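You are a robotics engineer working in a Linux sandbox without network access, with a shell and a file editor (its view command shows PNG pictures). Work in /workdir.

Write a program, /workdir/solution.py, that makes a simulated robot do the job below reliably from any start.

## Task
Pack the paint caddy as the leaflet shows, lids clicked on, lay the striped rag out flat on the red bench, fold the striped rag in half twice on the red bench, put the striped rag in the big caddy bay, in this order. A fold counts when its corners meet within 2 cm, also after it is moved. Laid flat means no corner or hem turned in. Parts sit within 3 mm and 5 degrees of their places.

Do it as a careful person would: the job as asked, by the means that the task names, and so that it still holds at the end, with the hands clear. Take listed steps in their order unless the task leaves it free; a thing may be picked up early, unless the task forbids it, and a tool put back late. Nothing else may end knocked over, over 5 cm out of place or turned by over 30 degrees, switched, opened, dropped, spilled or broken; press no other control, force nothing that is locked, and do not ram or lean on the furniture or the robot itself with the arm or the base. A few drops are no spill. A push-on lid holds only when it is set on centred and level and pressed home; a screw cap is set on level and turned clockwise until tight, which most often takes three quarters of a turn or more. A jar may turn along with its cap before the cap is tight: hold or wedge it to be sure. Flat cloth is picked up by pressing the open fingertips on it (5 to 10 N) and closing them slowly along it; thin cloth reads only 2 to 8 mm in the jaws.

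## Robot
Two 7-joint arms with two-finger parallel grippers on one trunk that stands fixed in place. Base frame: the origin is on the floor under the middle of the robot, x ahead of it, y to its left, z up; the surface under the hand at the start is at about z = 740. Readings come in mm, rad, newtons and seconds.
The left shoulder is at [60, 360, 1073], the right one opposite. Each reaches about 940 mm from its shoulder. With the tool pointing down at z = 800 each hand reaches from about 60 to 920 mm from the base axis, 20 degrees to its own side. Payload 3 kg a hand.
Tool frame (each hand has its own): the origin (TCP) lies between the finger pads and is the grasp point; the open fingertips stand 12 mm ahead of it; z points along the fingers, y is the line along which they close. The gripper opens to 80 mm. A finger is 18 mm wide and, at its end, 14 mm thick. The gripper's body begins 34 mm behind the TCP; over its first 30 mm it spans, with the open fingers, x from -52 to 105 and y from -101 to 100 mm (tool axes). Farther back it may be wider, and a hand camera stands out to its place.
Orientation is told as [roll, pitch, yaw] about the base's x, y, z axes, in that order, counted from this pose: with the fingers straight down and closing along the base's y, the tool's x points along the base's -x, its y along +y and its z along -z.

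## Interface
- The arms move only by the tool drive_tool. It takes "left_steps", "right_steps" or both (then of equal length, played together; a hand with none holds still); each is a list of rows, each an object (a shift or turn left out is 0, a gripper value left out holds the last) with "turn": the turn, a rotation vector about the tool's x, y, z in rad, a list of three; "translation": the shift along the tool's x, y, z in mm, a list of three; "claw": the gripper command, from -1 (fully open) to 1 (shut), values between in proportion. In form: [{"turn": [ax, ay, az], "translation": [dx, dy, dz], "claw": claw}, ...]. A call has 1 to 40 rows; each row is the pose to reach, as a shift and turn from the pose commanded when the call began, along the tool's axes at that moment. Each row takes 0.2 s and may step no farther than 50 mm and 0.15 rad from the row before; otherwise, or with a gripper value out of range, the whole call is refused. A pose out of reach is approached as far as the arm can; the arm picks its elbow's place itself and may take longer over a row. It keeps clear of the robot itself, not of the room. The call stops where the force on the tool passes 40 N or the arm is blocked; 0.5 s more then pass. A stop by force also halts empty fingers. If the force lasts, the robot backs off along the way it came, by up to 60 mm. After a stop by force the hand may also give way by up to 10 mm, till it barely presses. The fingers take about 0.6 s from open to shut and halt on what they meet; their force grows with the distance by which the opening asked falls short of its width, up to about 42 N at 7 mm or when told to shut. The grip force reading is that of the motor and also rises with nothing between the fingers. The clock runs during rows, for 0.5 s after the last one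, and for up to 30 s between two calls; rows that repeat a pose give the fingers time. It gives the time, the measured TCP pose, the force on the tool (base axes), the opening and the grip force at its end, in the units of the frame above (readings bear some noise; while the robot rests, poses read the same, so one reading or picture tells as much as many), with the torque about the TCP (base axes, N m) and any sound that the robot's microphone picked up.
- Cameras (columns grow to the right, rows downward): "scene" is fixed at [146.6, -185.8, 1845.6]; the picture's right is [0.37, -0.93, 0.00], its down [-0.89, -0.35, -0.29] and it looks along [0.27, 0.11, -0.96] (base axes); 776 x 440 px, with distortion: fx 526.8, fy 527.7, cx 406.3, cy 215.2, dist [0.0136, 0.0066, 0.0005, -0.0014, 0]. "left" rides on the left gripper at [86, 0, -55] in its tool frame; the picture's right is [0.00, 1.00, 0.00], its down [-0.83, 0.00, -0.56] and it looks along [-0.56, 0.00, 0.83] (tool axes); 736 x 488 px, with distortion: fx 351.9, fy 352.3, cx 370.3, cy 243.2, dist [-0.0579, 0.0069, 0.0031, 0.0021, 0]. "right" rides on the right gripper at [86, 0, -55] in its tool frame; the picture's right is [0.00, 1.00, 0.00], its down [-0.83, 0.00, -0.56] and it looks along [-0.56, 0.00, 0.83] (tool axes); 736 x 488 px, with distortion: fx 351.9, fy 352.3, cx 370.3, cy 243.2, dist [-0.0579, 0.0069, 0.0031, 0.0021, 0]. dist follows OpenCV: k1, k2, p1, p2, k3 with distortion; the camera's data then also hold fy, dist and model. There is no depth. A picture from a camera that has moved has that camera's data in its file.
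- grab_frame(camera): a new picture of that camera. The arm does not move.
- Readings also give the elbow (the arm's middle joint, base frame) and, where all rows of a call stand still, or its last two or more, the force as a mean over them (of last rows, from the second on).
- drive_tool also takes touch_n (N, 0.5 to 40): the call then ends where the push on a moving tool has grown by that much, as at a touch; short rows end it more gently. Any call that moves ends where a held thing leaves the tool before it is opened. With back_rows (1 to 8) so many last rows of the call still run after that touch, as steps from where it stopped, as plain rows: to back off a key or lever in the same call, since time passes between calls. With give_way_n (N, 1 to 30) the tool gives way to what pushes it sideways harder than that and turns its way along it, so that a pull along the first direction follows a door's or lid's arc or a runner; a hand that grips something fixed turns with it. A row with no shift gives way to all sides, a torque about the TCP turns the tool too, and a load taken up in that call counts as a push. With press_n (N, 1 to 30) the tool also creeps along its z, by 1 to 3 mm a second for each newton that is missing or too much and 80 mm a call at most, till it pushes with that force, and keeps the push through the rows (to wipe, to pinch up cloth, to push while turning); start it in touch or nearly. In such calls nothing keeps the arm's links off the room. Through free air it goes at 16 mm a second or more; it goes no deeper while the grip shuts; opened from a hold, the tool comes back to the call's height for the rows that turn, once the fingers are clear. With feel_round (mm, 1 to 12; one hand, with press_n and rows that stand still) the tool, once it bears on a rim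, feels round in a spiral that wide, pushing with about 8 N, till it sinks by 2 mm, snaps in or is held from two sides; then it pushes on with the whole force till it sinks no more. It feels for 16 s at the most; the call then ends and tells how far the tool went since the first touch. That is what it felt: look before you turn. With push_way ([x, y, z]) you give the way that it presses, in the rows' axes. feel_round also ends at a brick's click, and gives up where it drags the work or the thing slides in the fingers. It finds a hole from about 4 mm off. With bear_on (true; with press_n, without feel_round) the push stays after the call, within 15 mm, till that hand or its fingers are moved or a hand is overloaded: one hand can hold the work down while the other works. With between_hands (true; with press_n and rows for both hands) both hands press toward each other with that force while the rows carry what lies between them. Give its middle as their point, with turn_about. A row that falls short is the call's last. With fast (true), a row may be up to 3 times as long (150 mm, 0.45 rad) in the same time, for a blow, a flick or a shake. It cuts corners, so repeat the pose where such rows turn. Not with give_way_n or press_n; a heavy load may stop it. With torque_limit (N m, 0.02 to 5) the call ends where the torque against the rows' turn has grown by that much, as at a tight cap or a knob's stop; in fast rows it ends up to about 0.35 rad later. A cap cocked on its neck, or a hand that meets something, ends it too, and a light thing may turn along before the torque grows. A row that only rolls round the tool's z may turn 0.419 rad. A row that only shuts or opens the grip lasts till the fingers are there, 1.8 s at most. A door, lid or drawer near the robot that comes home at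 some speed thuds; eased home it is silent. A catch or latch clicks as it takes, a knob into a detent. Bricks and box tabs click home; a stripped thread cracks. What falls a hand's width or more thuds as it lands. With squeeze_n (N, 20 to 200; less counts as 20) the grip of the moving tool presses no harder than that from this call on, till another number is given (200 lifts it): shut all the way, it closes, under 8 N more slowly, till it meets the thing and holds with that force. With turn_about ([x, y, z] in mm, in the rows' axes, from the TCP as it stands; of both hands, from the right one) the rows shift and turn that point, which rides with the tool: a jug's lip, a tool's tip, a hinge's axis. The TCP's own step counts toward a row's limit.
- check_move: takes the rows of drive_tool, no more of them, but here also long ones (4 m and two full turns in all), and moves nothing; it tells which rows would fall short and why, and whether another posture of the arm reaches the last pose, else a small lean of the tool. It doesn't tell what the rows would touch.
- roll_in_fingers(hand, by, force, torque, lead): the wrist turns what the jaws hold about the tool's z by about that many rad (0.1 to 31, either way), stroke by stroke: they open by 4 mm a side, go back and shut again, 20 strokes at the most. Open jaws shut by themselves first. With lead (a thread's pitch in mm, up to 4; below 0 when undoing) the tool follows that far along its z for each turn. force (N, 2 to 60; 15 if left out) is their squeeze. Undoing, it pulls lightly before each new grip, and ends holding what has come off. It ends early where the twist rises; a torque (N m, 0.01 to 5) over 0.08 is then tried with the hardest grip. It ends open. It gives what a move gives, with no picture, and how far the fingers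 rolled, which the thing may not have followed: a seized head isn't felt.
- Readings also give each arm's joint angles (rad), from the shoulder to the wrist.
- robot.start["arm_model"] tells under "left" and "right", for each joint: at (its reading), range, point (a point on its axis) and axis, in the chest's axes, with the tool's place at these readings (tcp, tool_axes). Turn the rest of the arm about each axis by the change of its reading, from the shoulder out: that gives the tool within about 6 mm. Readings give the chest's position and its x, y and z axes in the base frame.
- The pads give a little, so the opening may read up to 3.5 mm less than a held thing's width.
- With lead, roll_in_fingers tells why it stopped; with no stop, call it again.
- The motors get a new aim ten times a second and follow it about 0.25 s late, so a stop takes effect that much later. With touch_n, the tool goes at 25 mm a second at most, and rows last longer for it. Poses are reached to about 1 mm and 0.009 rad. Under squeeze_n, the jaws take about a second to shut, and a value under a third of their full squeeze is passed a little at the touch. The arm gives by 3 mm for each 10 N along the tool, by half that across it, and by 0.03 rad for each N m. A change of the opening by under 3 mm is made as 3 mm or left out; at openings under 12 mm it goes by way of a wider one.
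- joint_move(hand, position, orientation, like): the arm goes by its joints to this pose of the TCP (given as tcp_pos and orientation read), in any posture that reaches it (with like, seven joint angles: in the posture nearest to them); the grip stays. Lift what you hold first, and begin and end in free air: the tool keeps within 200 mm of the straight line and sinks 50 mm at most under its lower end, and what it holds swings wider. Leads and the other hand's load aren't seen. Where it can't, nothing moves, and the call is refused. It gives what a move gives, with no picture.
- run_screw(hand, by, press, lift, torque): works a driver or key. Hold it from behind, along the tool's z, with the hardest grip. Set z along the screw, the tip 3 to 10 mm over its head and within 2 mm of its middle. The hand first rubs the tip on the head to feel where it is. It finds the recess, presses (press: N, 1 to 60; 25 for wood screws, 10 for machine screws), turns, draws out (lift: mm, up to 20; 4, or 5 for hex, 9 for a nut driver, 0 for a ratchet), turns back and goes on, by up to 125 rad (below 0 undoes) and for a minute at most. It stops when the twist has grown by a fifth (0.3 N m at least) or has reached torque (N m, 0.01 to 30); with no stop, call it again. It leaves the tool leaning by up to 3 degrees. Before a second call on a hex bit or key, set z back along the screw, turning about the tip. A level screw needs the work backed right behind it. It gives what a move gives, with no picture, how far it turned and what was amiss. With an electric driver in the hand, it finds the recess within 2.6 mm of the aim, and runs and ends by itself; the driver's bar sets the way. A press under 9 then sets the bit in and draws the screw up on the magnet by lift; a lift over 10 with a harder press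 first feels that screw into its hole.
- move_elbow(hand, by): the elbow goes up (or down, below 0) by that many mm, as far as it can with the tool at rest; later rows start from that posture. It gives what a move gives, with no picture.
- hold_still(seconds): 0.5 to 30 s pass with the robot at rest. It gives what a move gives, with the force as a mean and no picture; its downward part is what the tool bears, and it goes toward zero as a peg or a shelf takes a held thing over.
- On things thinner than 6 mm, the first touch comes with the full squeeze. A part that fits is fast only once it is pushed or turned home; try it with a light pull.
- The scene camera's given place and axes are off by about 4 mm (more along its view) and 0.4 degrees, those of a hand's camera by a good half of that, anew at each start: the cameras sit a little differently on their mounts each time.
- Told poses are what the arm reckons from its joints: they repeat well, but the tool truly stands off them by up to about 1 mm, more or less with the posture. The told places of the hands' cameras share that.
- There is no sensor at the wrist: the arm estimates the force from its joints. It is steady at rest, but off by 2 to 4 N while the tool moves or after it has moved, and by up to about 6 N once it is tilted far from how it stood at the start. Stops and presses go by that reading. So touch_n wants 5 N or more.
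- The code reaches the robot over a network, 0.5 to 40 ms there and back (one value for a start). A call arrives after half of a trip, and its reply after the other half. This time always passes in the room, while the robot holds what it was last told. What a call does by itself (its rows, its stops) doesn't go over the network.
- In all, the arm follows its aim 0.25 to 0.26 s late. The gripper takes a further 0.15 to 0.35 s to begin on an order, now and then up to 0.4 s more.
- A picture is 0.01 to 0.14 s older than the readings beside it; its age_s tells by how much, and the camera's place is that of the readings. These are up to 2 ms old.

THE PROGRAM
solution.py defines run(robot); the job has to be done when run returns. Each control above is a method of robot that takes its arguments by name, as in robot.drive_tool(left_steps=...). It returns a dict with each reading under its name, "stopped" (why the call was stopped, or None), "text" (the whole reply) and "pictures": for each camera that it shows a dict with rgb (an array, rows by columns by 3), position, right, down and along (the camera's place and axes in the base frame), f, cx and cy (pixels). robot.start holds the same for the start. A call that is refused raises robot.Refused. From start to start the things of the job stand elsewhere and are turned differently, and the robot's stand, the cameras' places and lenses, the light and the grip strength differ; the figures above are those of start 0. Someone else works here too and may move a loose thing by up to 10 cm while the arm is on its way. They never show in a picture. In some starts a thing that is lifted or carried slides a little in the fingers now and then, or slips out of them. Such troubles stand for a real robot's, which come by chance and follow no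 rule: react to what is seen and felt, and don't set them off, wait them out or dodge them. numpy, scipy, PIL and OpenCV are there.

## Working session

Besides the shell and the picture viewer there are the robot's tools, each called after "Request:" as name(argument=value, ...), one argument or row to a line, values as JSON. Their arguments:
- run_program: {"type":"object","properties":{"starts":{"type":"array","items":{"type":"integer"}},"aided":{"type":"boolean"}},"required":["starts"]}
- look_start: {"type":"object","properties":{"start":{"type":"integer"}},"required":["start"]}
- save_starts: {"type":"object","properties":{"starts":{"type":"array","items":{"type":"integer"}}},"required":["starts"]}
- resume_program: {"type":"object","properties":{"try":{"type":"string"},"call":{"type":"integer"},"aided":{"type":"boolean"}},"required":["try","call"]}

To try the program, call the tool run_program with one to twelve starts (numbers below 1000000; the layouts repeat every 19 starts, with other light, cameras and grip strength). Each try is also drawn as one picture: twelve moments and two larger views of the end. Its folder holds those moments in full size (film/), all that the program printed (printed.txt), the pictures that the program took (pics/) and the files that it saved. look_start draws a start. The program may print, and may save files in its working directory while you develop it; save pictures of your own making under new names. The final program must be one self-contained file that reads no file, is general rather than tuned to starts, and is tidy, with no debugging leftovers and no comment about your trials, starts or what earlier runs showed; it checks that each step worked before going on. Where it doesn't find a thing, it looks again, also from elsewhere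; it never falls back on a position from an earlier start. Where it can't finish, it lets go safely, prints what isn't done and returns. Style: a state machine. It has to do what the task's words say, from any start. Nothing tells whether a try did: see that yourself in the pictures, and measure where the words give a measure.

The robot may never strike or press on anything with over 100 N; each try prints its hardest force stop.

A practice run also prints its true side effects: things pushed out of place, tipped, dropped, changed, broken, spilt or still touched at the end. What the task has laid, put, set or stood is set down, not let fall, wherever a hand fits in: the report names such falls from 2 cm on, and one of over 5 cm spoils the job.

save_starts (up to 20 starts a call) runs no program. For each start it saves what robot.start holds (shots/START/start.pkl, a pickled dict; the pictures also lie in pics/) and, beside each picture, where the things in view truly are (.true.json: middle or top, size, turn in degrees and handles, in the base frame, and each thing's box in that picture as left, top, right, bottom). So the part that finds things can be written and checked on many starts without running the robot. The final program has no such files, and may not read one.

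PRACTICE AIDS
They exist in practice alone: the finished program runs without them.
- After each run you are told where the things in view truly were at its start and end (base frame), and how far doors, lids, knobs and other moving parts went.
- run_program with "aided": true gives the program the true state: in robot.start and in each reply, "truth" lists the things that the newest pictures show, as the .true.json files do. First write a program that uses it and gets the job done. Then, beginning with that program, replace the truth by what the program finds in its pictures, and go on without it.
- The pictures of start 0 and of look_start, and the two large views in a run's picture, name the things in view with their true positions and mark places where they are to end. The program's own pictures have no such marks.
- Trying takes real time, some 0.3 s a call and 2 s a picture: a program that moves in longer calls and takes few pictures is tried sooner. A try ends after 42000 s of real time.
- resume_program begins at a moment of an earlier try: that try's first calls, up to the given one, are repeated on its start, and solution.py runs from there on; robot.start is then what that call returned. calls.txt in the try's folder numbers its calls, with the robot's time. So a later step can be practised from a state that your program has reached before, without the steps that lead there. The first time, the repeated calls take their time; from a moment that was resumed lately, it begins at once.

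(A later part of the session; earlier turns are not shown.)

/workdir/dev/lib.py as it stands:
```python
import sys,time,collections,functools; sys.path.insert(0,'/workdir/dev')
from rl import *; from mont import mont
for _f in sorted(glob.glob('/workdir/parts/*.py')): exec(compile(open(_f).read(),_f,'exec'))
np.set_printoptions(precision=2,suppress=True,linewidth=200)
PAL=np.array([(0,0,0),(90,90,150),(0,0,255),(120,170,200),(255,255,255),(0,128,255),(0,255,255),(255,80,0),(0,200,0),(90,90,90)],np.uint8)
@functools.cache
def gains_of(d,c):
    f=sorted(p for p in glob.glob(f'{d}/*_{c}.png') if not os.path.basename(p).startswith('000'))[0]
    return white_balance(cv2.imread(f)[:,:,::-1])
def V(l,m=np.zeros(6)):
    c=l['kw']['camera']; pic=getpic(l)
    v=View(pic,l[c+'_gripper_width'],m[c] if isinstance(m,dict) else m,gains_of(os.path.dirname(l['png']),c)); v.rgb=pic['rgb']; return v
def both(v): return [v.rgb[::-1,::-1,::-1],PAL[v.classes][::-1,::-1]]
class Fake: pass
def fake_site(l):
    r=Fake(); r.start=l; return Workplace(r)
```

View /workdir/view/a.png

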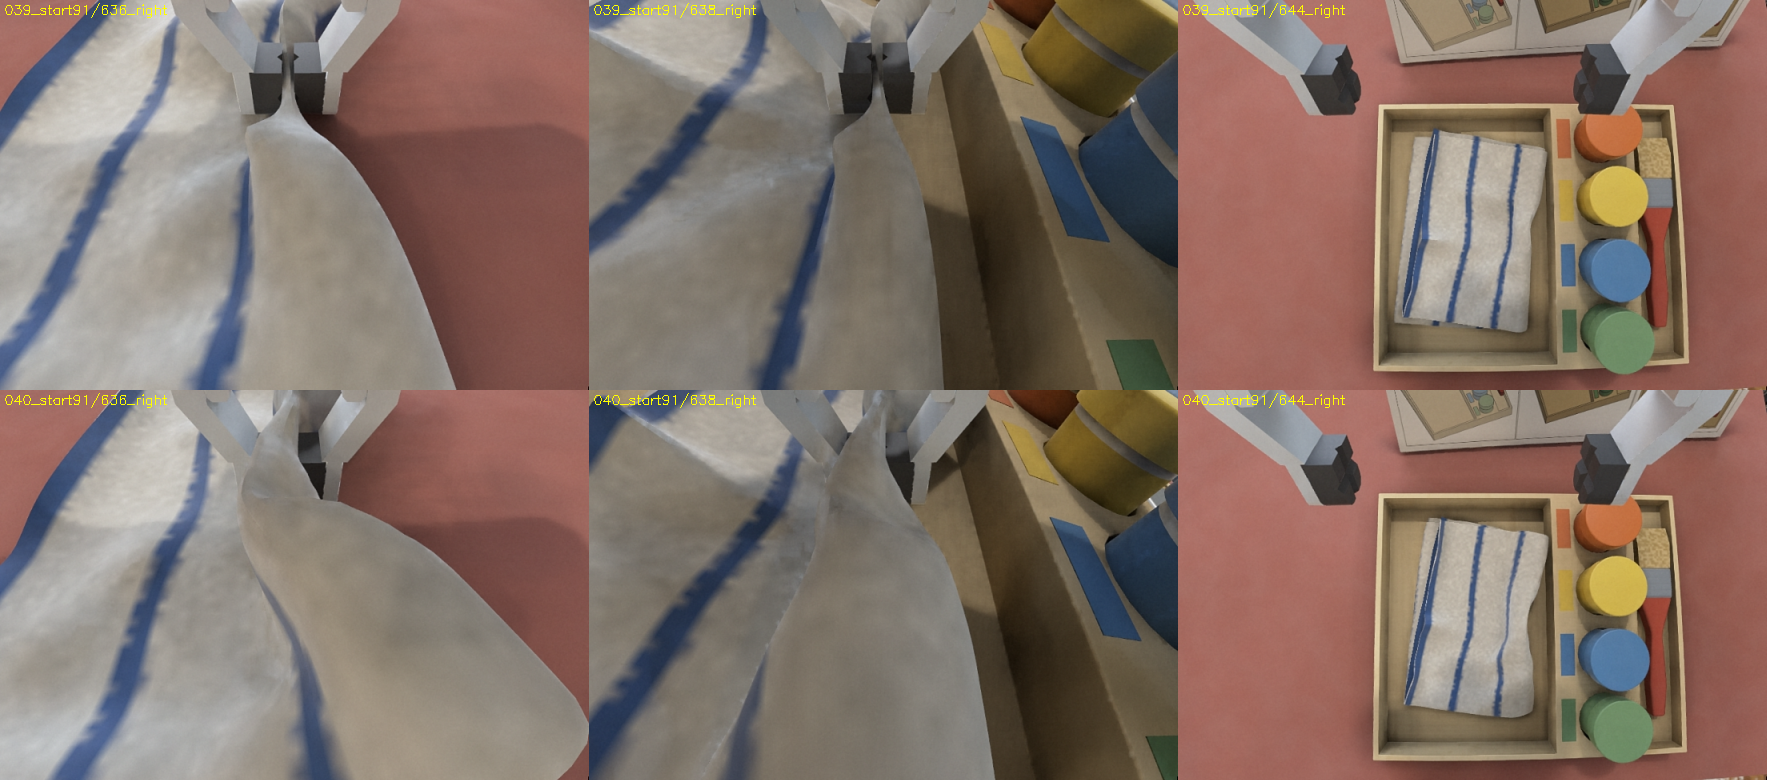

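```bash
cd /workdir
grep -H "^Setback" runs/034_start*/printed.txt | sed 's/runs.034_start//; s/.printed.txt:/ /' | cut -c1-140 | sort | uniq -c | sort -k2,2n | grep -v "STOW_RAG: the rag is not"; cat dev/ctx.py; cat dev/t_dry.py
```

```text
      1 78 Setback in HANG_RAG: the rag is not in the left hand
      1 78 Setback in LAY_BRUSH: the move was stopped (stopped in row 10 (right hand): the held thing left the tool; the commanded pose is now the m
      1 78 Setback in READ_RAG: the move was stopped (stopped in row 5 (left hand): the force on the tool passed its limit at 43 N (the readings are
      1 78 Setback in SEAT_POT: the move was stopped (stopped in row 12 (right hand): the held thing left the tool; the commanded pose is now the me
      2 91 Setback in SEAT_POT: the move was stopped (stopped in row 5 (right hand): the held thing left the tool; the commanded pose is now the mea
      1 96 Setback in FIT_LID: the move was stopped (stopped in row 11 (right hand): the held thing left the tool; the commanded pose is now the mea
      1 96 Setback in LAY_BRUSH: the move was stopped (stopped in row 7 (right hand): the held thing left the tool; the commanded pose is now the me
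      1 96 Setback in SPREAD_RAG: the rag's edge does not come taut
      1 104 Setback in HANG_RAG: the rag is not in the left hand
      1 104 Setback in READ_RAG: the move was stopped (stopped in row 5 (left hand): the force on the tool passed its limit at 40 N (the readings ar
      1 104 Setback in SPREAD_RAG: the rag's edge does not come taut
      1 114 Setback in HANG_RAG: the move was stopped (stopped in row 3 (left hand): the held thing left the tool; the commanded pose is now the mea
      2 119 Setback in SPREAD_RAG: the rag's edge does not come taut
      3 119 Setback in HANG_RAG: the rag is not in the left hand
      1 120 Setback in FOLD_ONCE: a hand fell short of its aim
      1 120 Setback in HANG_RAG: the rag is not in the left hand
      1 120 Setback in SEAT_POT: the move was stopped (stopped in row 5 (right hand): the held thing left the tool; the commanded pose is now the me
      1 120 Setback in SPAN_RAG: a hand fell short of its aim
      1 122 Setback in FIT_LID: the move was stopped (stopped in row 12 (right hand): the held thing left the tool; the commanded pose is now the me
      1 122 Setback in FOLD_ONCE: a hand fell short of its aim
      8 122 Setback in SPREAD_RAG: there is no room for the rag on the bench
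      1 125 Setback in FIT_LID: there is no pot under the green lid
      1 125 Setback in SPREAD_RAG: the move was stopped (stopped in row 1 (left hand): the held thing left the tool; the commanded pose is now the m
      1 127 Setback in CHECK_BAY: the rag is not in the big bay
      2 127 Setback in STOW_RAG: the move was stopped (stopped in row 5 (right hand): the held thing left the tool; the commanded pose is now the me
      4 127 Setback in STOW_RAG: the move was stopped (stopped in row 4 (right hand): the held thing left the tool; the commanded pose is now the me
      1 130 Setback in PICK: the fingers met something on their way to the brush
      1 130 Setback in SPREAD_RAG: the rag's edge does not come taut
      2 130 Setback in HANG_RAG: the rag is not in the left hand
import sys,re
from rl import *
d=f'/workdir/runs/{sys.argv[1]}'; L={l['n']:l for l in readlog(d)}
a,b=int(sys.argv[2]),int(sys.argv[3])
for line in open(d+'/printed.txt'):
    m=re.match(r'\s+#(\d+) ',line)
    if m: n=int(m.group(1))
    elif 'n' not in dir(): continue
    if a<=n<=b:
        if not m: print(line.rstrip()[:150]); continue
        l=L[n]
        if l['call']=='grab_frame': print(n,'pic',l['kw']['camera']); continue
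        if 'left_tcp_pos' not in l or l['call']=='check_move': print(n,l['call']); continue
        hs=[h for h in('left','right') if h+'_steps' in l['kw'] or l['kw'].get('hand')==h]
        ex=[x for x in l['text'].split('\n') if not x.startswith(('time','left_','right_','chest','left j','right j'))]
        print(n,l['call'][:5],*[f"{h[0]}{len(l['kw'].get(h+'_steps',[]))} {np.round(l[h+'_tcp_pos']).astype(int)} o{np.round(l[h+'_orientation'],2)} q{np.round(l[h+'_joint angles'],2)} w{l[h+'_gripper_width']}" for h in hs],{k:v for k,v in l['kw'].items() if k in('touch_n','press_n')} or '',' '.join(ex)[:260])
from lib import *
import traceback
def layout(s):
    T={}
    for f in glob.glob(f'/workdir/shots/{s}/pics/*.true.json'):
        j=json.load(open(f)); j=j if isinstance(j,list) else j.get('things',j)
        T.update({t['name']:t for t in j})
    return T
LF=[(262,235),(232,177),(234,220),(233,207),(188,229),(259,282),(191,151),(245,240),(241,248),(166,132),(193,166),(244,255),(240,297),(216,140),(228,175),(223,160),(223,215),(205,259),(246,254)]
class Bot:
    class Refused(Exception): pass
    def __init__(s):
        s.p={h:PARKING[h] for h in HANDS}; s.w={h:80 for h in HANDS}; s.start=s.read(); s.t=0; s.worst={}; s.state=''
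    def read(s,stopped=None):
        r={'stopped':stopped,'text':''}
        for h,(p,a) in s.p.items():
            r[h+'_tcp_pos']=p; r[h+'_orientation']=Rotation.from_matrix(a@FINGERS_DOWN).as_euler('xyz'); r[h+'_gripper_width']=max(s.w[h],3); r[h+'_joint angles']=[0,0,0,0,0,1,0]
        return r
    def drive_tool(s,**kw):
        for h in HANDS:
            p,a=s.p[h]
            for st in kw.get(h+'_steps',[]):
                q,b=p+a@st['translation'],a@turned(st['turn'])
                assert norm(q-s.p[h][0])<=50 and norm(turn_between(b,s.p[h][1]))<=.15
                s.p[h]=q,b
                if 'claw' in st: s.w[h]=(1-st['claw'])*40
                for k,v in (('far',stretch(h,q,b)-700),('near',235-stretch(h,q,b)),('twist',100*(abs(angles(h,q,b)[1])-2.7)),('hit',-clearance(q,b,s.w[h],s.obs))):
                    if v>0: s.worst[s.state,h,k]=max(s.worst.get((s.state,h,k),0),round(v))
        s.t+=.5+.2*len(kw.get('left_steps') or kw['right_steps'])
        return s.read('the force on the tool' if kw.get('touch_n')==5 else None)
def poly(site,pts,stripe=0.0):
    g=Grid(site.bench,640,2.0); m=cv2.fillPoly(np.zeros(g.xy.shape[:2],np.uint8),[((np.array(pts)-g.origin)/2)[:,::-1].round().astype(np.int32)],1)>0
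    return Outline(g,m,(g.xy@heading(stripe+math.pi/2))%48<8,m|~m)
def dry(s,verbose=False):
    T=layout(s); b=Bot(); site=Workplace(b); f=Folder(site)
    xy=lambda t:np.array(t.get('centre',t.get('top')))[:2]
    cad=xy(next(t for n,t in T.items() if n=='paint caddy')); site.caddy=at(cad,0); site.bench=at(cad+(155,275),0)
    site.leaflet=at(cad+LF[s%19]-(0,210),0)
    site.packed=set(PARTS); site.mounts={h:np.zeros(6) for h in HANDS}; b.obs=site.obstacles()
    rag=T['striped rag']; c=np.array(rag['own_corners'])[:,:2]; f.spot=np.array(rag['centre'][:2])
    site.look=lambda h:None; site.find_caddy_from_above=lambda:site.look_at("right", at(placed(site.caddy, BAY_MIDDLE + (50, 0)), CADDY_FLOOR), 330, attitude(site.caddy[2], 0.5))
    cur=[poly(site,[c[2],c[2]-(280,0),c[2]-(300,60),c[2]-(280,120),c[2]-(40,140),c[2]-(0,90)])]; lanes=[]
    def see(hand,spot,distance):
        site.look_at(hand,at(spot+(0.2*distance,0),740),distance,attitude(0,.5))
        f.outline=cur[0]; return cur[0]
    f.see=see; dr=f.drape; chir=(-1)**(s//19+s)*CH
    def drape(frame,ways,path,size,*a,**k):
        l=dr(frame,ways,path,size,*a,**k); lanes.append(((l-site.caddy)*(1,1,57.3)).round().astype(int).tolist())
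        way=-np.sign(within(l,f.spot)[0]); lanes[-1].append(int(way))
        if path is TRAIL_PATH: cur[0]=poly(site,placed(l,[(0,0),(-240,90),(-480,0),(-240,-90)]),l[2]+chir*.6); lanes.pop()
        elif path is SPAN_PATH: cur[0]=poly(site,placed(l,[(0,255),(-way*230,105),(-way*170,0),(-way*230,-105),(0,-255)]),l[2]+math.pi/2+(way*.57 if LONG else -way*.57)); lanes.pop()
        else: d,e=size[0]-28,214; cur[0]=poly(site,placed(l,[(way*18,e),(-way*d,e),(-way*d,-e),(way*18,-e)]),l[2]+math.pi/2)
        return l
    f.drape=drape
    def fa(frame,l,reach):
        d,e=((218,146),(148,109))[f.folds]; cur[0]=poly(site,placed(l,[(0,e),(d,e),(d,-e),(0,-e)])); return l
    f.find_again=fa; f.left_behind=lambda s:False; ne=f.is_neat; f.is_neat=lambda:ne() and f.spreads>=int(os.environ.get('SP',1)); f.fold_once=f.fold_twice=f.fold_over; tu=f.turn_rag
    def turn():
        r=tu(); cur[0]=poly(site,placed(at(f.spot,f.yaw),QUADRANTS*(74,109))); return r
    f.turn_rag=turn; sh=f.stroke_hem
    def stroke(l,g,i,onward):
        sh(l,g,i,onward); d,e=((218,146),(148,109))[f.folds-1]; cur[0]=poly(site,placed(subframe(l,-onward,0),[(0,e),(d,e),(d,-e),(0,-e)])); lanes[-1].append(round(onward))
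    f.stroke_hem=stroke
    pp=f.pinch_pose
    def pinch_pose(hand,spot,yaw,*a):
        r=pp(hand,spot,yaw,*a)
        if not r: print('  nopinch',b.state,hand,spot.round(),[(l,round(stretch(hand,at(spot,PINCH_Z),attitude(yaw,-l))),round(clearance(at(spot,PINCH_Z),attitude(yaw,-l),46,b.obs))) for l in (a[0] if a else (0,.15,-.15,.3,-.3))])
        return r
    f.pinch_pose=pinch_pose
    st=State.READ_RAG; n=0
    try:
        while st is not State.CHECK_BAY and n<22:
            if verbose: print(st.name,None if f.corners is None else f.corners.round().tolist())
            b.state=st.name; n+=1; st=getattr(f,st.name.lower())()
    except Setback as e: print('  SETBACK',b.state,e)
    print(LONG,s,site.bench[:2],n,round(b.t),str(lanes).replace(' ',''),' '.join(f'{k[0][:7]}/{k[1][0]}/{k[2]}={v}' for k,v in b.worst.items()))
import lib; lib.print=lambda *a:None; lib.match_pattern=lambda v,p,z,m,*a:(m,1)
for LONG,CH in eval(os.environ.get("K","((1,1),(1,-1),(0,1))")):
    for s in map(int,sys.argv[1:] or range(19)): dry(s,'V' in os.environ)
```

```bash
cd /workdir; grep -n -B3 "force on the tool passed\|force on the tool" runs/034_start*/printed.txt | grep -v touch_n | grep "force on the tool" | cut -c1-330 | head -30
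```

```text
runs/034_start104/printed.txt:1260:  #1027 t=1728.7 r=5.2 L14 [459.1, 285.7, 752.9] o[0.021, 0.0, -1.147] F[-1.8, -0.4, -0.5] w39.2 R14 [596.0, -16.3, 753.0] o[-0.023, 0.0, 1.991] F[-0.5, 0.7, -0.5] w38.9 {'press_n': 8.0} ['stops so far: 1, the hardest at 40 N', 'stopped in row 5 (left hand): the force on the tool passed its lim
runs/034_start104/printed.txt:1261:Setback in READ_RAG: the move was stopped (stopped in row 5 (left hand): the force on the tool passed its limit at 40 N (the readings are from after the stop); the commanded pose is now the measured one)
runs/034_start78/printed.txt:847:  #691 t=999.1 r=4.4 L14 [399.9, 490.4, 753.5] o[0.028, 0.002, -1.618] F[0.9, 0.9, 1.4] w38.4 R14 [377.3, 88.7, 753.8] o[-0.028, 0.002, 1.525] F[1.9, 0.9, -0.3] w38.9 {'press_n': 8.0} ['stops so far: 1, the hardest at 43 N', 'stopped in row 5 (left hand): the force on the tool passed its limit at
runs/034_start78/printed.txt:848:Setback in READ_RAG: the move was stopped (stopped in row 5 (left hand): the force on the tool passed its limit at 43 N (the readings are from after the stop); the commanded pose is now the measured one)
```

```bash
cd /workdir; wc -l parts/*.py; cat parts/50_rag.py
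```

```text
   234 parts/10_motion.py
   531 parts/20_sight.py
   280 parts/30_cell.py
   601 parts/40_pack.py
   155 parts/45_cloth.py
   620 parts/50_rag.py
    54 parts/90_main.py
  2475 total


# ---------------------------------------------------------------- handling the rag
# Work with both hands is planned in a frame that has the left hand on its +y side. A lane is such a frame on
# free bench; a path lists (distance still to go along its x, height of the hands, roll of the hands).

PINCH_Z, CLEAR_Z = BENCH_Z + 19, BENCH_Z + 290
PINCH_FORCE, HEM_OPENING = 8.0, 40.0
TRAIL_PATH = [(550, 1255, 0), (490, 1230, 0), (90, 830, 0), (0, 800, 0)]
SPAN_PATH = [(300, 1020, 0), (280, 990, 0), (80, 800, 0), (0, 765, 0)]
# The cloth keeps a sharp bend, so the hands let a hem go while they still hold it up, rolled in line with it.
HEM_Z, HEM_ROLL = BENCH_Z + 56, 0.6
HEM_EXIT = (-26, HEM_Z + 60, HEM_ROLL)
# Into the bay: (y in the caddy's frame, height, roll of the hand).
STOW_PATH = [(289, 762, 0.0), (239, 790, -0.25), (184, 815, -0.45), (114, 815, -0.45), (56, 790, -0.25),
             (8, 774, -0.3)]
SPREAD_PATH = [(330, BENCH_Z + 305, 0), (285, BENCH_Z + 275, 0), (90, HEM_Z + 20, 0.3), (10, HEM_Z, HEM_ROLL)]
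# By the number of folds made: the least and the most that the outline's sides may measure along x and y.
NEAT_SIZES = np.array([[(416, 278), (446, 306)], [(283, 206), (309, 228)], [(138, 205), (166, 232)]])
# For either fold: the fingers' distance from the sides, the hands' tilts to try, and the aim's offset.
FOLD_INSETS, FOLD_TILTS, FOLD_OFFSETS = (32.0, 25.0), ((0.02, 0.04), (0.045, 0.06, 0.08)), ((6.0, -8.0), (9.0, 4.0))
FOLD_OPENING, FOLD_HOLD = 46.0, 36.0
STOW_HOLD, STOW_OPENING, STOW_TILT = 18.0, 32.0, 0.11


def first_of(choices):
    return next(filter(None, choices), {})


def pair(gap, lean=0.0):
    """Both hands back to back on a frame's y axis, closing along its x."""
    return {hand: (np.array([0, SIDE[hand] * gap / 2, 0]), attitude(-SIDE[hand] * math.pi / 2, -lean)) for hand in HANDS}


def alone(hand, roll=0.0):
    """One hand at a frame's origin, closing along its y."""
    return {hand: (np.zeros(3), attitude(0.0, 0.0, roll))}


def shifted(poses, frame, shift):
    """Poses of hands, given in a frame and shifted in it, in the base frame."""
    return {hand: (placed(frame, place + shift), turned(UP * frame[2]) @ axes) for hand, (place, axes) in poses.items()}


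def leeway(place):
    """How far a hand may lean to gain reach; the higher it is, the farther."""
    return np.interp(place[2] - BENCH_Z, (28, 38, 55, 190, 310, 400), (0.0, 0.2, 0.3, 0.45, 0.55, 0.95))


def eased(hand, place, axes):
    """Above the bench, a hand leans away from its shoulder, or toward it, if it needs to for its reach."""
    hinge = unit(np.cross(place - SHOULDER[hand], UP))
    for _ in range(round(leeway(place) / 0.025)):
        span = stretch(hand, place, axes)
        axes = turned(0.025 * np.sign(span - np.clip(span, WRIST_NEAR + 10, WRIST_FAR - 10)) * hinge) @ axes
    return place, axes


def tilted(poses, inward, angle):
    """Poses at an edge of the cloth, rolled so that the outer finger, which has none under it, nears the bench."""
    return {hand: (place, turned(angle * np.cross(at(inward, 0), UP)) @ axes) for hand, (place, axes) in poses.items()}


def widened(grips, gain):
    return {hand: (place + (0, SIDE[hand] * gain / 2, 0), axes) for hand, (place, axes) in grips.items()}


def along(grips, lane, way, path):
    """The stations of hands that follow a path on a lane, this way along its x."""
    return [shifted({hand: (place, turned([0, way * roll, 0]) @ axes) for hand, (place, axes) in grips.items()},
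                    lane, (-way * togo, 0, z)) for togo, z, roll in path]


def fold_path(half, roll):
    """Over a crease and down at a slant, so that the flap hangs straight; only the last bit draws it taut."""
    slant = [(togo, BENCH_Z + togo - 10, share * roll) for togo, share in ((half, 0), (0.62 * half, 0), (56, 0.6))]
    return [(1.5 * half, BENCH_Z + 0.8 * half, 0), *slant, (21, BENCH_Z + 38, roll)]


def last_roll(grips, lane):
    """How far the wrists can roll as the hands end a fold on this lane."""
    for roll in (0.5, 0.4, 0.3, 0.2):
        poses = along(grips, lane, -1, [(-9, BENCH_Z + 46, roll)])[0]
        if all(wrist_bend(hand, *pose) > LEAST_BEND for hand, pose in poses.items()):
            break
    return roll


class Folder:
    """The states that lay the rag out flat, fold it twice and put it in the big bay."""

    def __init__(self, site):
        self.site, self.arms = site, site.arms
        self.spot = self.outline = self.corners = self.yaw = None
        self.tips, self.strokes = [], []
        self.held_at, self.smoothed = np.zeros(2), 0
        self.hangs = self.short_hangs = self.misses = self.spreads = self.slides = self.folds = self.done = 0

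    # -- looking

    def blanked(self, hand, view):
        """A hand's picture without the caddy, the leaflet and the other arm."""
        self.site.hide_caddy(view)
        self.site.hide_leaflet(view)
        place, axes = self.arms.pose(OTHER[hand])
        hull = place + HAND_HULL @ axes.T
        view.hide(hull)
        view.hide(np.vstack([hull[-4:], hull[-4:] - hull[-4:].mean(axis=0) + self.arms.reading[OTHER[hand] + "_elbow"]]))
        return view

    def see(self, hand, spot, distance):
        """The rag's outline near a spot; where part of it is out of sight, the hand looks again from elsewhere."""
        views = []
        for yaw in (0.0, 0.6, -0.6):
            target = at(spot + 0.2 * distance * heading(yaw), BENCH_Z)
            views.append(self.blanked(hand, self.site.look_at(hand, target, distance, attitude(yaw, 0.5))))
            self.outline = rag_on_bench(self.site, views)
            spot = self.spot = self.outline.middle
            if self.site.busy or not self.outline.cut.any():
                break
        return self.outline

    # -- planning and moving

    def can_pinch(self, poses):
        points = self.site.obstacles()
        return all(in_reach(hand, place, axes, 4) and clearance(place, axes, 46, points) > 2
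                   for hand, (place, axes) in poses.items())

    def pinch_pose(self, hand, spot, yaw, leans=(0.0, 0.15, -0.15, 0.3, -0.3, -0.45)):
        """A hand and its pose for a pinch at a spot, with the first of these leans that will do; else nothing."""
        choices = ({hand: (at(spot, PINCH_Z), attitude(yaw, -lean))} for lean in leans)
        return first_of(filter(self.can_pinch, choices))

    def fold_poses(self, frame, length):
        """Poses for both hands near the ends of an edge that lies on a frame's y axis and faces its x, or None."""
        poses = {}
        for hand in HANDS:
            spot = placed(frame, (FOLD_OPENING / 2 - FOLD_HOLD, SIDE[hand] * (length / 2 - FOLD_INSETS[self.folds])))
            leans = (0.27, 0.35, 0.15, 0.05) if hand == "right" else (0.2, 0.3) if self.folds else (0.2, 0.1, 0.0)
            poses.update(self.pinch_pose(hand, spot, frame[2] - SIDE[hand] * math.pi / 2, leans))
        return poses if len(poses) == 2 else None

    def lane(self, footprint, stations, later, yaws, spots=None):
        """The cost of the best frame, if any, where a footprint lies free and the hands reach; and that frame.

        Room for the stations of later work, the first of the yaws and a place in line with the bay are preferred.
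        """
        site = self.site
        spots = Grid(site.bench, 640, 10.0).xy.reshape(-1, 2) if spots is None else spots
        spots = np.pad(spots[site.room(spots) > 0], ((0, 0), (0, 1)))
        best, least = None, np.inf
        for yaw in yaws:
            turn = np.array([0, 0, yaw])
            covered = spots[:, None, :2] + placed(turn, footprint)
            margins = [site.room(covered).min(axis=1) - 2]
            for hand, (place, axes) in [pose for poses in stations + later for pose in shifted(poses, turn, 0).items()]:
                span = stretch(hand, spots + place, axes)
                room = site.above_furniture(spots[:, None] + place + HAND_HULL @ axes.T).min(axis=1)
                reach = np.minimum(WRIST_FAR - 4 - span, span - WRIST_NEAR - 15) + 145 * leeway(place)
                bend = 30 + 150 * (wrist_bend(hand, spots + place, axes) - LEAST_BEND)
                margins.append(np.min([reach, room - 2, bend], axis=0))
            cost = np.exp(-np.maximum(margins + 2 * margins[:1], -200) / 20).sum(axis=0) + 0.6 * abs(yaw - yaws[0])
            cost += abs(within(site.caddy, covered.mean(axis=1))[:, 0]) / 500 + 3 * np.less(margins, 0).sum(axis=0)
            cost[np.min(margins[:1 + sum(map(len, stations))], axis=0) < 0] = np.inf
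            if cost.min(initial=np.inf) < least:
                best, least = np.array([*spots[cost.argmin(), :2], yaw]), cost.min()
        return least, best

    def follow(self, stations, **options):
        return self.arms.travel({hand: [eased(hand, *poses[hand]) for poses in stations]
                                 for hand in stations[0]}, **options)

    def closing_in(self, frame, gap, lean):
        """Stations high over a frame that take the hands from side by side to close together on its y axis."""
        return [shifted(pair(gap + share * (320 - gap), lean), subframe(frame, 0, 0, -share * frame[2]), (0, 0, CLEAR_Z))
                for share in (1.0, 0.75, 0.5, 0.25, 0.0)]

    def approach(self, poses, opening):
        routes = {hand: self.site.way(hand, place + 90 * UP, axes) for hand, (place, axes) in poses.items()}
        self.arms.travel(routes, opening=opening)

    def close_in(self, frame, gap, lean, opening):
        stations = self.closing_in(frame, gap, lean)
        self.arms.travel({hand: self.site.way(hand, *pose) for hand, pose in stations[0].items()}, opening=opening)
        self.follow(stations[1:])

    def pinch(self, poses, opening, anchor=(0, 0), check=True):
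        """Press the open fingertips on the cloth and close them; a finger on the anchor's side stays where it is."""
        arms = self.arms
        self.follow([shifted(poses, np.zeros(3), 22 * UP)], opening=opening)
        self.follow([poses], touch_n=10)
        arms.jaws(list(poses), [opening] * 3, press_n=PINCH_FORCE)
        gaps = [opening] * 3 + [*np.linspace(opening, 13, int(opening / 6)), 0, 0, 0, 0]
        lagging = [opening, *gaps[:-4], 6, 6, 6]
        self.site.busy += list(poses)
        arms.play({hand: [(arms.aim[hand][0] + at(anchor, 0) * (opening - lag) / 2, axes, gap)
                          for gap, lag in zip(gaps if any(anchor) else gaps[:-2], lagging)]
                   for hand, (_, axes) in poses.items()}, press_n=PINCH_FORCE)
        if check:
            self.check_hold()

    def holds(self, hand):
        return 0.7 < self.arms.width(hand) < 25

    def check_hold(self):
        for hand in self.site.busy:
            if not self.holds(hand):
                raise Setback(f"the rag is not in the {hand} hand")

    def grips(self, frame):
        """The poses of the hands that hold the rag, in a frame and without their height."""
        return {hand: (at(within(frame, place), 0), turned(-UP * frame[2]) @ axes)
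                for hand, (place, axes) in self.arms.aim.items() if hand in self.site.busy}

    def drape(self, frame, ways, path, size, yaws, rise, later=lambda way: [], span=None):
        """Lift the rag off a frame, turn with it to a free lane, and lay it down along that; gives the lane.

        The lane also suits the stations of later work. With a span, the hands draw the held edge taut first.
        """
        arms, hands = self.arms, self.site.busy
        grips = self.grips(frame)
        slack = span - norm(grips["left"][0] - grips["right"][0]) if span else 0.0
        plans = []
        for rank, way in enumerate(ways):
            footprint = border(size[0] / 2, size[1] / 2, 9) + (way * (20 - size[0] / 2), 0)
            stations = along(widened(grips, slack), np.zeros(3), way, path + ([HEM_EXIT] if span else []))
            cost, lane = self.lane(footprint, stations, later(way), yaws)
            plans.append((cost + 12 * rank, way, lane, footprint))
        _, way, lane, footprint = min(plans, key=lambda plan: plan[0])
        if lane is None:
            raise Setback("there is no room for the rag on the bench")
        self.spot, self.held_at = placed(lane, footprint.mean(axis=0)), lane[:2]
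        start = along(grips, lane, way, path)[0]
        before, after = (angles(hands[0], *poses[hands[0]])[0][0] for poses in (arms.aim, start))
        change = subframe(lane, -way * path[0][0], 0) - frame
        change[2] = after - before + wrap(change[2] - after + before)
        self.follow([shifted(grips, frame + share * change, (0, 0, rise + share * (path[0][1] - rise)))
                     for share in np.arange(6) / 6] + [start], speed=180)
        self.check_hold()
        if span:
            grips = widened(grips, self.pull_taut(slack))
        self.follow(along(grips, lane, way, path[1:]), speed=140)
        self.check_hold()
        return lane

    def pull_taut(self, slack):
        """Draw the hands apart till the edge between them is straight; tells by how much."""
        arms = self.arms
        before = arms.aim["left"][0] - arms.aim["right"][0]

        def spread(by, **options):
            return self.follow([{hand: (place + SIDE[hand] * unit(before) * by / 2, axes)
                                 for hand, (place, axes) in arms.aim.items()}], **options)

        spread(-8)
        if not spread(max(slack, 0) + 42, speed=10, touch_n=5):
            raise Setback("the rag's edge does not come taut")
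        spread(-6)
        return max(norm(arms.aim["left"][0] - arms.aim["right"][0]) - norm(before), 0.0)

    def let_go(self, opening=40, exits=((0, 0, 90),), keep=()):
        arms, hands = self.arms, [hand for hand in self.site.busy if hand not in keep]
        self.site.busy = list(keep)
        arms.jaws(hands, [opening])
        self.follow([{hand: (arms.aim[hand][0] + step, arms.aim[hand][1]) for hand in hands} for step in exits], speed=90)

    def set_aside(self):
        """Put the rag down on free bench from the one hand that holds it."""
        place = self.arms.aim[self.site.busy[0]][0]
        height = max(place[2], BENCH_Z + 240)
        path = [(60, height, 0), (0, BENCH_Z + 45, 0)]
        self.drape(at(place, 0), [-1], path, (260, 400), (0.0, -0.5, 0.5), height)
        self.let_go(JAW)

    # -- seeing how far the work has come

    def read_rag(self):
        """See how the rag lies, and go on from there."""
        site = self.site
        site.clutter = np.zeros((0, 3))
        if self.spot is None:
            if self.hangs and self.part_in_bay() is not None:
                return State.CHECK_BAY
            views = [self.blanked(hand, view) for hand, view in zip(HANDS, site.overview(self.hangs + 1))]
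            self.spot = rag_on_bench(site, views).middle
< truncated lines 296-358 >
...     poses = {hand: (place, attitude(outward + spin * math.pi / 4, lean))}
                    if wrist_bend(hand, *poses[hand]) > bend and self.can_pinch(poses):
                        return hand, poses, outward
        raise Setback("the rag is out of reach")

    def hang_rag(self):
        """Lift the rag and trail it onto the bench: what hangs lowest, and lies last, is a corner.

        A tip is taken with a narrow pinch, and with a wide one after a miss. Where layers cling together,
        so that the rag hangs short, a narrow pinch well inside takes the top one alone.
        """
        site, arms = self.site, self.arms
        self.hangs, self.spreads = self.hangs + 1, 0
        depth, opening = (85, 40) if self.short_hangs % 3 == 2 else (55, 60) if self.misses % 2 else (19, 40)
        hand, poses, outward = self.tip_grip([*self.tips, *np.roll(self.outline.tips(), -(self.hangs // 3), axis=0)], depth)
        place, axes = poses[hand]
        site.go(hand, place + 100 * UP, axes, opening=opening)
        self.misses += 1
        self.pinch(poses, opening)
        self.misses = 0
        if hand == "right":
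            self.set_aside()
            return State.READ_RAG
        facing = np.clip(wrap(bearing(axes[:, 1]) - outward + 0.8) - 0.8, -2.6, 0.9)
        frame = at(place, bearing(axes[:, 1]) - facing)
        tail = {h: (np.array([-450, 0, PINCH_Z]), attitude(-math.pi / 2 * (h == "left"))) for h in HANDS}
        lane = self.drape(frame, [1], TRAIL_PATH, (500, 200), np.radians([90, 75, 105, 60, 120]), BENCH_Z + 170,
                          lambda way: [tail])
        outline = self.see("right", placed(lane, (-370, 0)), 380)
        self.tips = outline.points[[within(lane, outline.points)[:, 0].argmin()]]
        if norm(self.tips[0] - lane[:2]) > 375:
            self.short_hangs = 0
            return State.SPAN_RAG
        self.short_hangs += 1
        arms.move(hand, at(arms.aim[hand][0], BENCH_Z + 40))
        self.let_go(JAW)
        return State.HANG_RAG

    def span_rag(self):
        """Hold the rag by two opposite corners and lay it down: the other two then point away from the hands."""
        arms, outline, tip = self.arms, self.outline, self.tips[0]
        axis = unit(arms.aim["left"][0][:2] - tip)
        stripes = outline.stripes(tip + 50 * axis, 70)
        way = math.copysign(1, wrap(bearing(stripes) - bearing(axis), math.pi))
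        inward = outline.inward(tip)
        poses = self.pinch_pose("right", tip + 20 * inward, bearing(inward) + way * 0.7)
        if not poses:
            arms.move("left", at(arms.aim["left"][0], BENCH_Z + 40))
            self.let_go(JAW)
            return State.HANG_RAG
        self.approach(poses, 40)
        self.pinch(poses, 40)
        frame = between(arms.aim["right"][0], arms.aim["left"][0])
        ends = [shifted(pair(410), np.array([-way * 110, -side * 75, side * way * 0.58]), UP * PINCH_Z) for side in (1, -1)]
        self.drape(frame, [way], SPAN_PATH, (250, 540), np.radians([0, 12, -12, 24, -24, -36]), BENCH_Z + 200,
                   lambda _: ends)
        self.let_go(60)
        return State.READ_RAG

    def spread_rag(self):
        """Held by the two corners of a long edge, the rag hangs open and can be laid out."""
        def folding(way):
            middle = np.array([way * (20 - RAG_SHORT / 2), 0, 0])
            return (along(pair(240, 0.1), middle - UP * math.pi / 2, -1, [(200, PINCH_Z, 0)])
                    + along(pair(175, 0.27), middle, -1, [(-155, HEM_Z, 0.4)]))

        frame = between(self.arms.aim["right"][0], self.arms.aim["left"][0])
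        lane = self.drape(frame, [1, -1], SPREAD_PATH, (RAG_SHORT + 10, RAG_LONG + 90),
                          np.radians([0, 6, -6, 14, 22, 30]), BENCH_Z + 220, folding, RAG_LONG - 34)
        self.let_hem_go(unit(lane[:2] - self.spot))
        self.site.retreat()
        self.smoothed = 0
        return State.READ_RAG

    def let_hem_go(self, way):
        """Open the fingers and draw them from under the hem in this direction, so that it sinks."""
        poses = {hand: self.arms.aim[hand] for hand in self.site.busy}
        self.site.busy = []
        self.arms.jaws(list(poses), [HEM_OPENING])
        self.follow([shifted(poses, np.zeros(3), at(onward * way, rise)) for onward, rise in ((30, 8), (36, 60))], speed=70)

    def smooth_rag(self):
        """Stroke outward over each corner or hem that stands up or is turned over, and press it down."""
        arms, self.smoothed = self.arms, self.smoothed + 1
        for spot, outward in self.strokes:
            choices = (self.pinch_pose(hand, spot - 10 * outward, yaw) for hand in HANDS for yaw in (0.0, -0.8, 0.8))
            for hand, (place, axes) in first_of(choices).items():
                place = place + UP * (BENCH_Z + 7.5 - lowest_of_hand(place, axes, 0))
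                start = place - at(75 * outward, 0)
                self.site.go(hand, start + 45 * UP, axes, opening=0)
                arms.travel({hand: [(start, axes), (place, axes)]}, speed=90)
                arms.move(hand, place - 7 * UP, touch_n=6)
                arms.move(hand, place + 45 * UP)
        return State.READ_RAG

    # -- folding it and putting it away

    def find_again(self, frame, guess, reach):
        """Where the hands' cameras now show the end of the rag that lay on a frame's y axis."""
        views, pattern = [self.site.look(hand) for hand in HANDS], self.outline.pattern(frame, 60)
        for reach, step, cell in ((reach, 2.0, 3.0), (5, 0.4, 1.0)):
            guess, score = match_pattern(views, pattern, BENCH_Z + 3, guess, reach,
                                         guess[2] + np.radians(step * np.arange(-4, 5)), cell)
        if score < 0.35:
            raise Setback("the rag is not where it had been seen")
        return guess

    def halving_lane(self, target, grips):
        """How far the rag is best drawn along in the first fold, for the sake of both folds; gives its trailing end."""
        middle = np.array([RAG_LONG / 4, 0, math.pi / 2])
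        stations = (along(grips, np.zeros(3), -1, [(5, BENCH_Z + 40, 0.5)])
                    + along(pair(165, 0.27), middle, -1, [(130, PINCH_Z, 0), (-150, HEM_Z, 0.4)]))
        _, lane = self.lane(placed(middle, border(RAG_SHORT / 2, RAG_LONG / 4, 9)), [], stations, target[2:],
                            placed(target, patch(0, 380, 0, 0, 39, 1)))
        return target if lane is None else lane

    def left_behind(self, source):
        """Whether a layer still lies where the loose corners of the lifted edge were."""
        spots = placed(at(self.corners[2], source[2]), [[at(xy, BENCH_Z + 2) for xy in patch(-18, -8, -70, -15, 4, 10)]])
        return (tint(self.site.look("left").colours_at(spots), 1) < 0.55 * tint(BENCH_COLOUR, 1)).mean() > 0.3

    def take_layers(self, poses, source):
        """Pinch an edge and raise it a little; where a layer slips under the fingers, try again with more tilt."""
        inward = -heading(source[2])
        for tilt in FOLD_TILTS[self.folds]:
            self.pinch(tilted(poses, inward, tilt), FOLD_OPENING, inward, check=False)
            grips, low = self.grips(subframe(source, 3 - FOLD_HOLD, 0)), dict(self.arms.aim)
            self.follow([shifted(low, np.zeros(3), at(20 * inward, 40))], speed=90)
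            if all(map(self.holds, HANDS)) and not (self.folds and self.left_behind(source)):
                return grips
            self.follow([shifted(low, np.zeros(3), 5 * UP)], speed=90)
            self.site.busy = []
        raise Setback("the rag's edge is not in both hands")

    def fold_over(self):
        """Take an end of the rag by its corners and lay it on the opposite end.

        A trailing end that drifts aside shows that one hand holds more cloth than the other; the aim allows for it.
        """
        corners, folds = self.corners, self.folds
        source, target = between(corners[1], corners[2]), between(corners[0], corners[3])
        poses = self.fold_poses(source, norm(corners[2] - corners[1]))
        if poses is None:
            return self.begin_anew(self.outline.hems(self.held_at))
        gap, half = norm(poses["left"][0] - poses["right"][0]), norm((source - target)[:2]) / 2
        self.close_in(source, gap, 0.25, FOLD_OPENING)
        grips, path = self.take_layers(poses, source), fold_path(half, 0.0)
        lane = target if folds else self.halving_lane(target, grips)
        self.follow(along(grips, target, -1, path[:1]) + along(grips, lane, -1, path[:3]), speed=120)
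        self.check_hold()
        meant, lane = lane, self.find_again(target, lane, 45)
        if folds:
            trim = (0, (norm(corners[3] - corners[0]) - norm(corners[2] - corners[1])) / 2, 0)
        else:
            trim = (0, 0, within(meant, lane[:2])[1] / 390)
        goal = subframe(lane, *np.add((*FOLD_OFFSETS[folds], 0), trim))
        self.follow(along(grips, goal, -1, fold_path(half, last_roll(grips, goal))[3:]), speed=90)
        self.check_hold()
        self.let_hem_go(-heading(lane[2]))
        self.folds, self.yaw = folds + 1, lane[2] if folds else handy(lane[2] + math.pi / 2)
        room = self.site.beside_caddy(placed(lane, patch(half, half, -RAG_SHORT / 2, RAG_SHORT / 2, 1, 5))).min()
        onward = 0.0 if folds else max(102 - room, 0.0)
        self.stroke_hem(lane, grips, FOLD_INSETS[folds], onward)
        self.spot = placed(lane, (half / 2 - onward, 0))
        self.follow(self.closing_in(subframe(lane, 130, 0), gap, 0.25)[::-1])
        self.site.retreat()
        return State.READ_RAG

    def stroke_hem(self, lane, grips, inset, onward):
        """Stroke outward over both corners of a hem that has just been laid down, press them, and draw them on."""
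        arms, height, outer = self.arms, PINCH_Z + 4.5 * self.folds, widened(grips, 2 * (inset - 16))
        self.follow(along(widened(outer, -30), lane, -1, [(70, height + 55, 0), (70, height, 0)])
                    + along(outer, lane, -1, [(12, height, 0), (12, height - 3 * self.folds, 0)]), speed=70, opening=0)
        arms.jaws(HANDS, [0] * 3, press_n=5)
        if onward:
            self.follow([shifted(arms.aim, np.zeros(3), at(-onward * heading(lane[2]), 0))], speed=60, press_n=5)
        self.follow([shifted(arms.aim, np.zeros(3), 75 * UP)], speed=120)

    def slide(self, hand, ground, start, goal):
        """Press the spread fingertips on the folded rag and slide it from one frame to another."""
        arms = self.arms
        place, axes = shifted(alone(hand), start, UP * (ground + 23))[hand]
        self.site.go(hand, place + 40 * UP, axes, opening=JAW)
        arms.move(hand, place, touch_n=10)
        arms.jaws([hand], [JAW] * 3, press_n=6)
        low = arms.aim[hand][0][2]
        self.follow([shifted(alone(hand), start + share * (goal - start), UP * low) for share in (0.5, 1.0)],
                    speed=60, spin=0.5, press_n=6)
        arms.move(hand, arms.aim[hand][0] + 70 * UP, speed=90)

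    def turn_rag(self):
        """Slide the folded rag round till its crease faces the big bay."""
        goal = subframe(self.site.caddy, 0, STOW_PATH[0][0] + 90, -math.pi / 2)
        self.slide("left", BENCH_Z, subframe(between(*self.corners[1:3]), -RAG_SHORT / 4 - 3, 0), goal)
        self.spot, self.yaw = goal[:2], goal[2]
        return State.READ_RAG

    def take_crease(self, frame):
        inward = heading(frame[2] + math.pi / 2)
        poses = shifted(alone("right"), frame, (0, STOW_HOLD - STOW_OPENING / 2, PINCH_Z + 3))
        self.approach(poses, STOW_OPENING)
        self.pinch(tilted(poses, inward, STOW_TILT), STOW_OPENING, inward)

    def stow_rag(self):
        """Draw the folded rag by its crease over the caddy's side, so that its layers never hang free."""
        site, arms = self.site, self.arms
        frame = subframe(between(self.corners[1], self.corners[2]), 0, 0, math.pi / 2)
        if abs(wrap(frame[2] - site.caddy[2])) > 0.15 or abs(within(site.caddy, frame[:2])[0]) > 25:
            return State.TURN_RAG
        site.find_caddy_from_above()
        self.take_crease(frame)
        place, axes = arms.aim["right"]
        start = within(site.caddy, place)[1]
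        self.follow([{"right": (at(place, STOW_PATH[0][1]), axes)}]
                    + [shifted(alone("right", roll), site.caddy, (0, y, z)) for y, z, roll in STOW_PATH if y < start - 20],
                    speed=70)
        self.check_hold()
        onward = at(heading(site.caddy[2] - math.pi / 2), 0)
        arms.move("right", arms.aim["right"][0] + 4 * onward - 9 * UP, touch_n=8)
        self.slides = 0
        self.let_go(20, [3 * onward + 15 * UP, 10 * onward + 50 * UP])
        return State.CHECK_BAY

    def centre_rag(self):
        """Slide the folded rag off the bay's walls."""
        caddy, corners = self.site.caddy, self.corners
        start = between(corners[1:3].mean(axis=0), corners[[0, 3]].mean(axis=0))
        self.slides += 1
        self.slide("right", CADDY_FLOOR, subframe(start, 0, 8), subframe(caddy, BAY_MIDDLE[0], BAY_MIDDLE[1] + 8))
        return State.CHECK_BAY

    def check_bay(self):
        """The rag has to lie within the bay, folded as it was; else it is taken out to be done again."""
        site = self.site
        middle, self.yaw = self.part_in_bay(), site.caddy[2] - math.pi / 2
        if middle is None:
            raise Setback("the rag is not in the big bay")
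        if self.folds == 2:
            neat = self.is_neat()
            room = (BAY_HALF - abs(within(site.caddy, self.outline.points) - BAY_MIDDLE)).min()
            if -30 < room < 4 and self.slides < 2:
                return State.CENTRE_RAG
            if neat and room > -6:
                self.done = 4
                return State.DONE
        self.done = self.folds = 0
        spot = BAY_MIDDLE + np.clip(within(site.caddy, middle) - BAY_MIDDLE, (-90, 0), (90, 40))
        poses = shifted(alone("right"), site.caddy, at(spot, CADDY_FLOOR + 22))
        self.approach(poses, 60)
        self.pinch(poses, 60)
        self.arms.move("right", self.arms.aim["right"][0] + 300 * UP, speed=120)
        self.set_aside()
        return State.READ_RAG

    def recover(self):
        """After a setback: put the rag down if it is still held, rise clear and look for it anew."""
        site, arms = self.site, self.arms
        keep = [hand for hand in site.busy if self.holds(hand) and arms.place(hand)[2] > BENCH_Z + 70][:1]
        free, site.busy = [hand for hand in site.busy if hand not in keep], keep
        if free:
            arms.jaws(free, [HEM_OPENING])
        site.retreat()
        for hand in keep:
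            try:
                site.go(OTHER[hand], *PARKING[OTHER[hand]])
                self.set_aside()
            except Setback:
                arms.move(hand, at(arms.aim[hand][0], BENCH_Z + 45), touch_n=6)
                self.let_go()
            site.retreat()
        self.spot = None
        return State.READ_RAG
```

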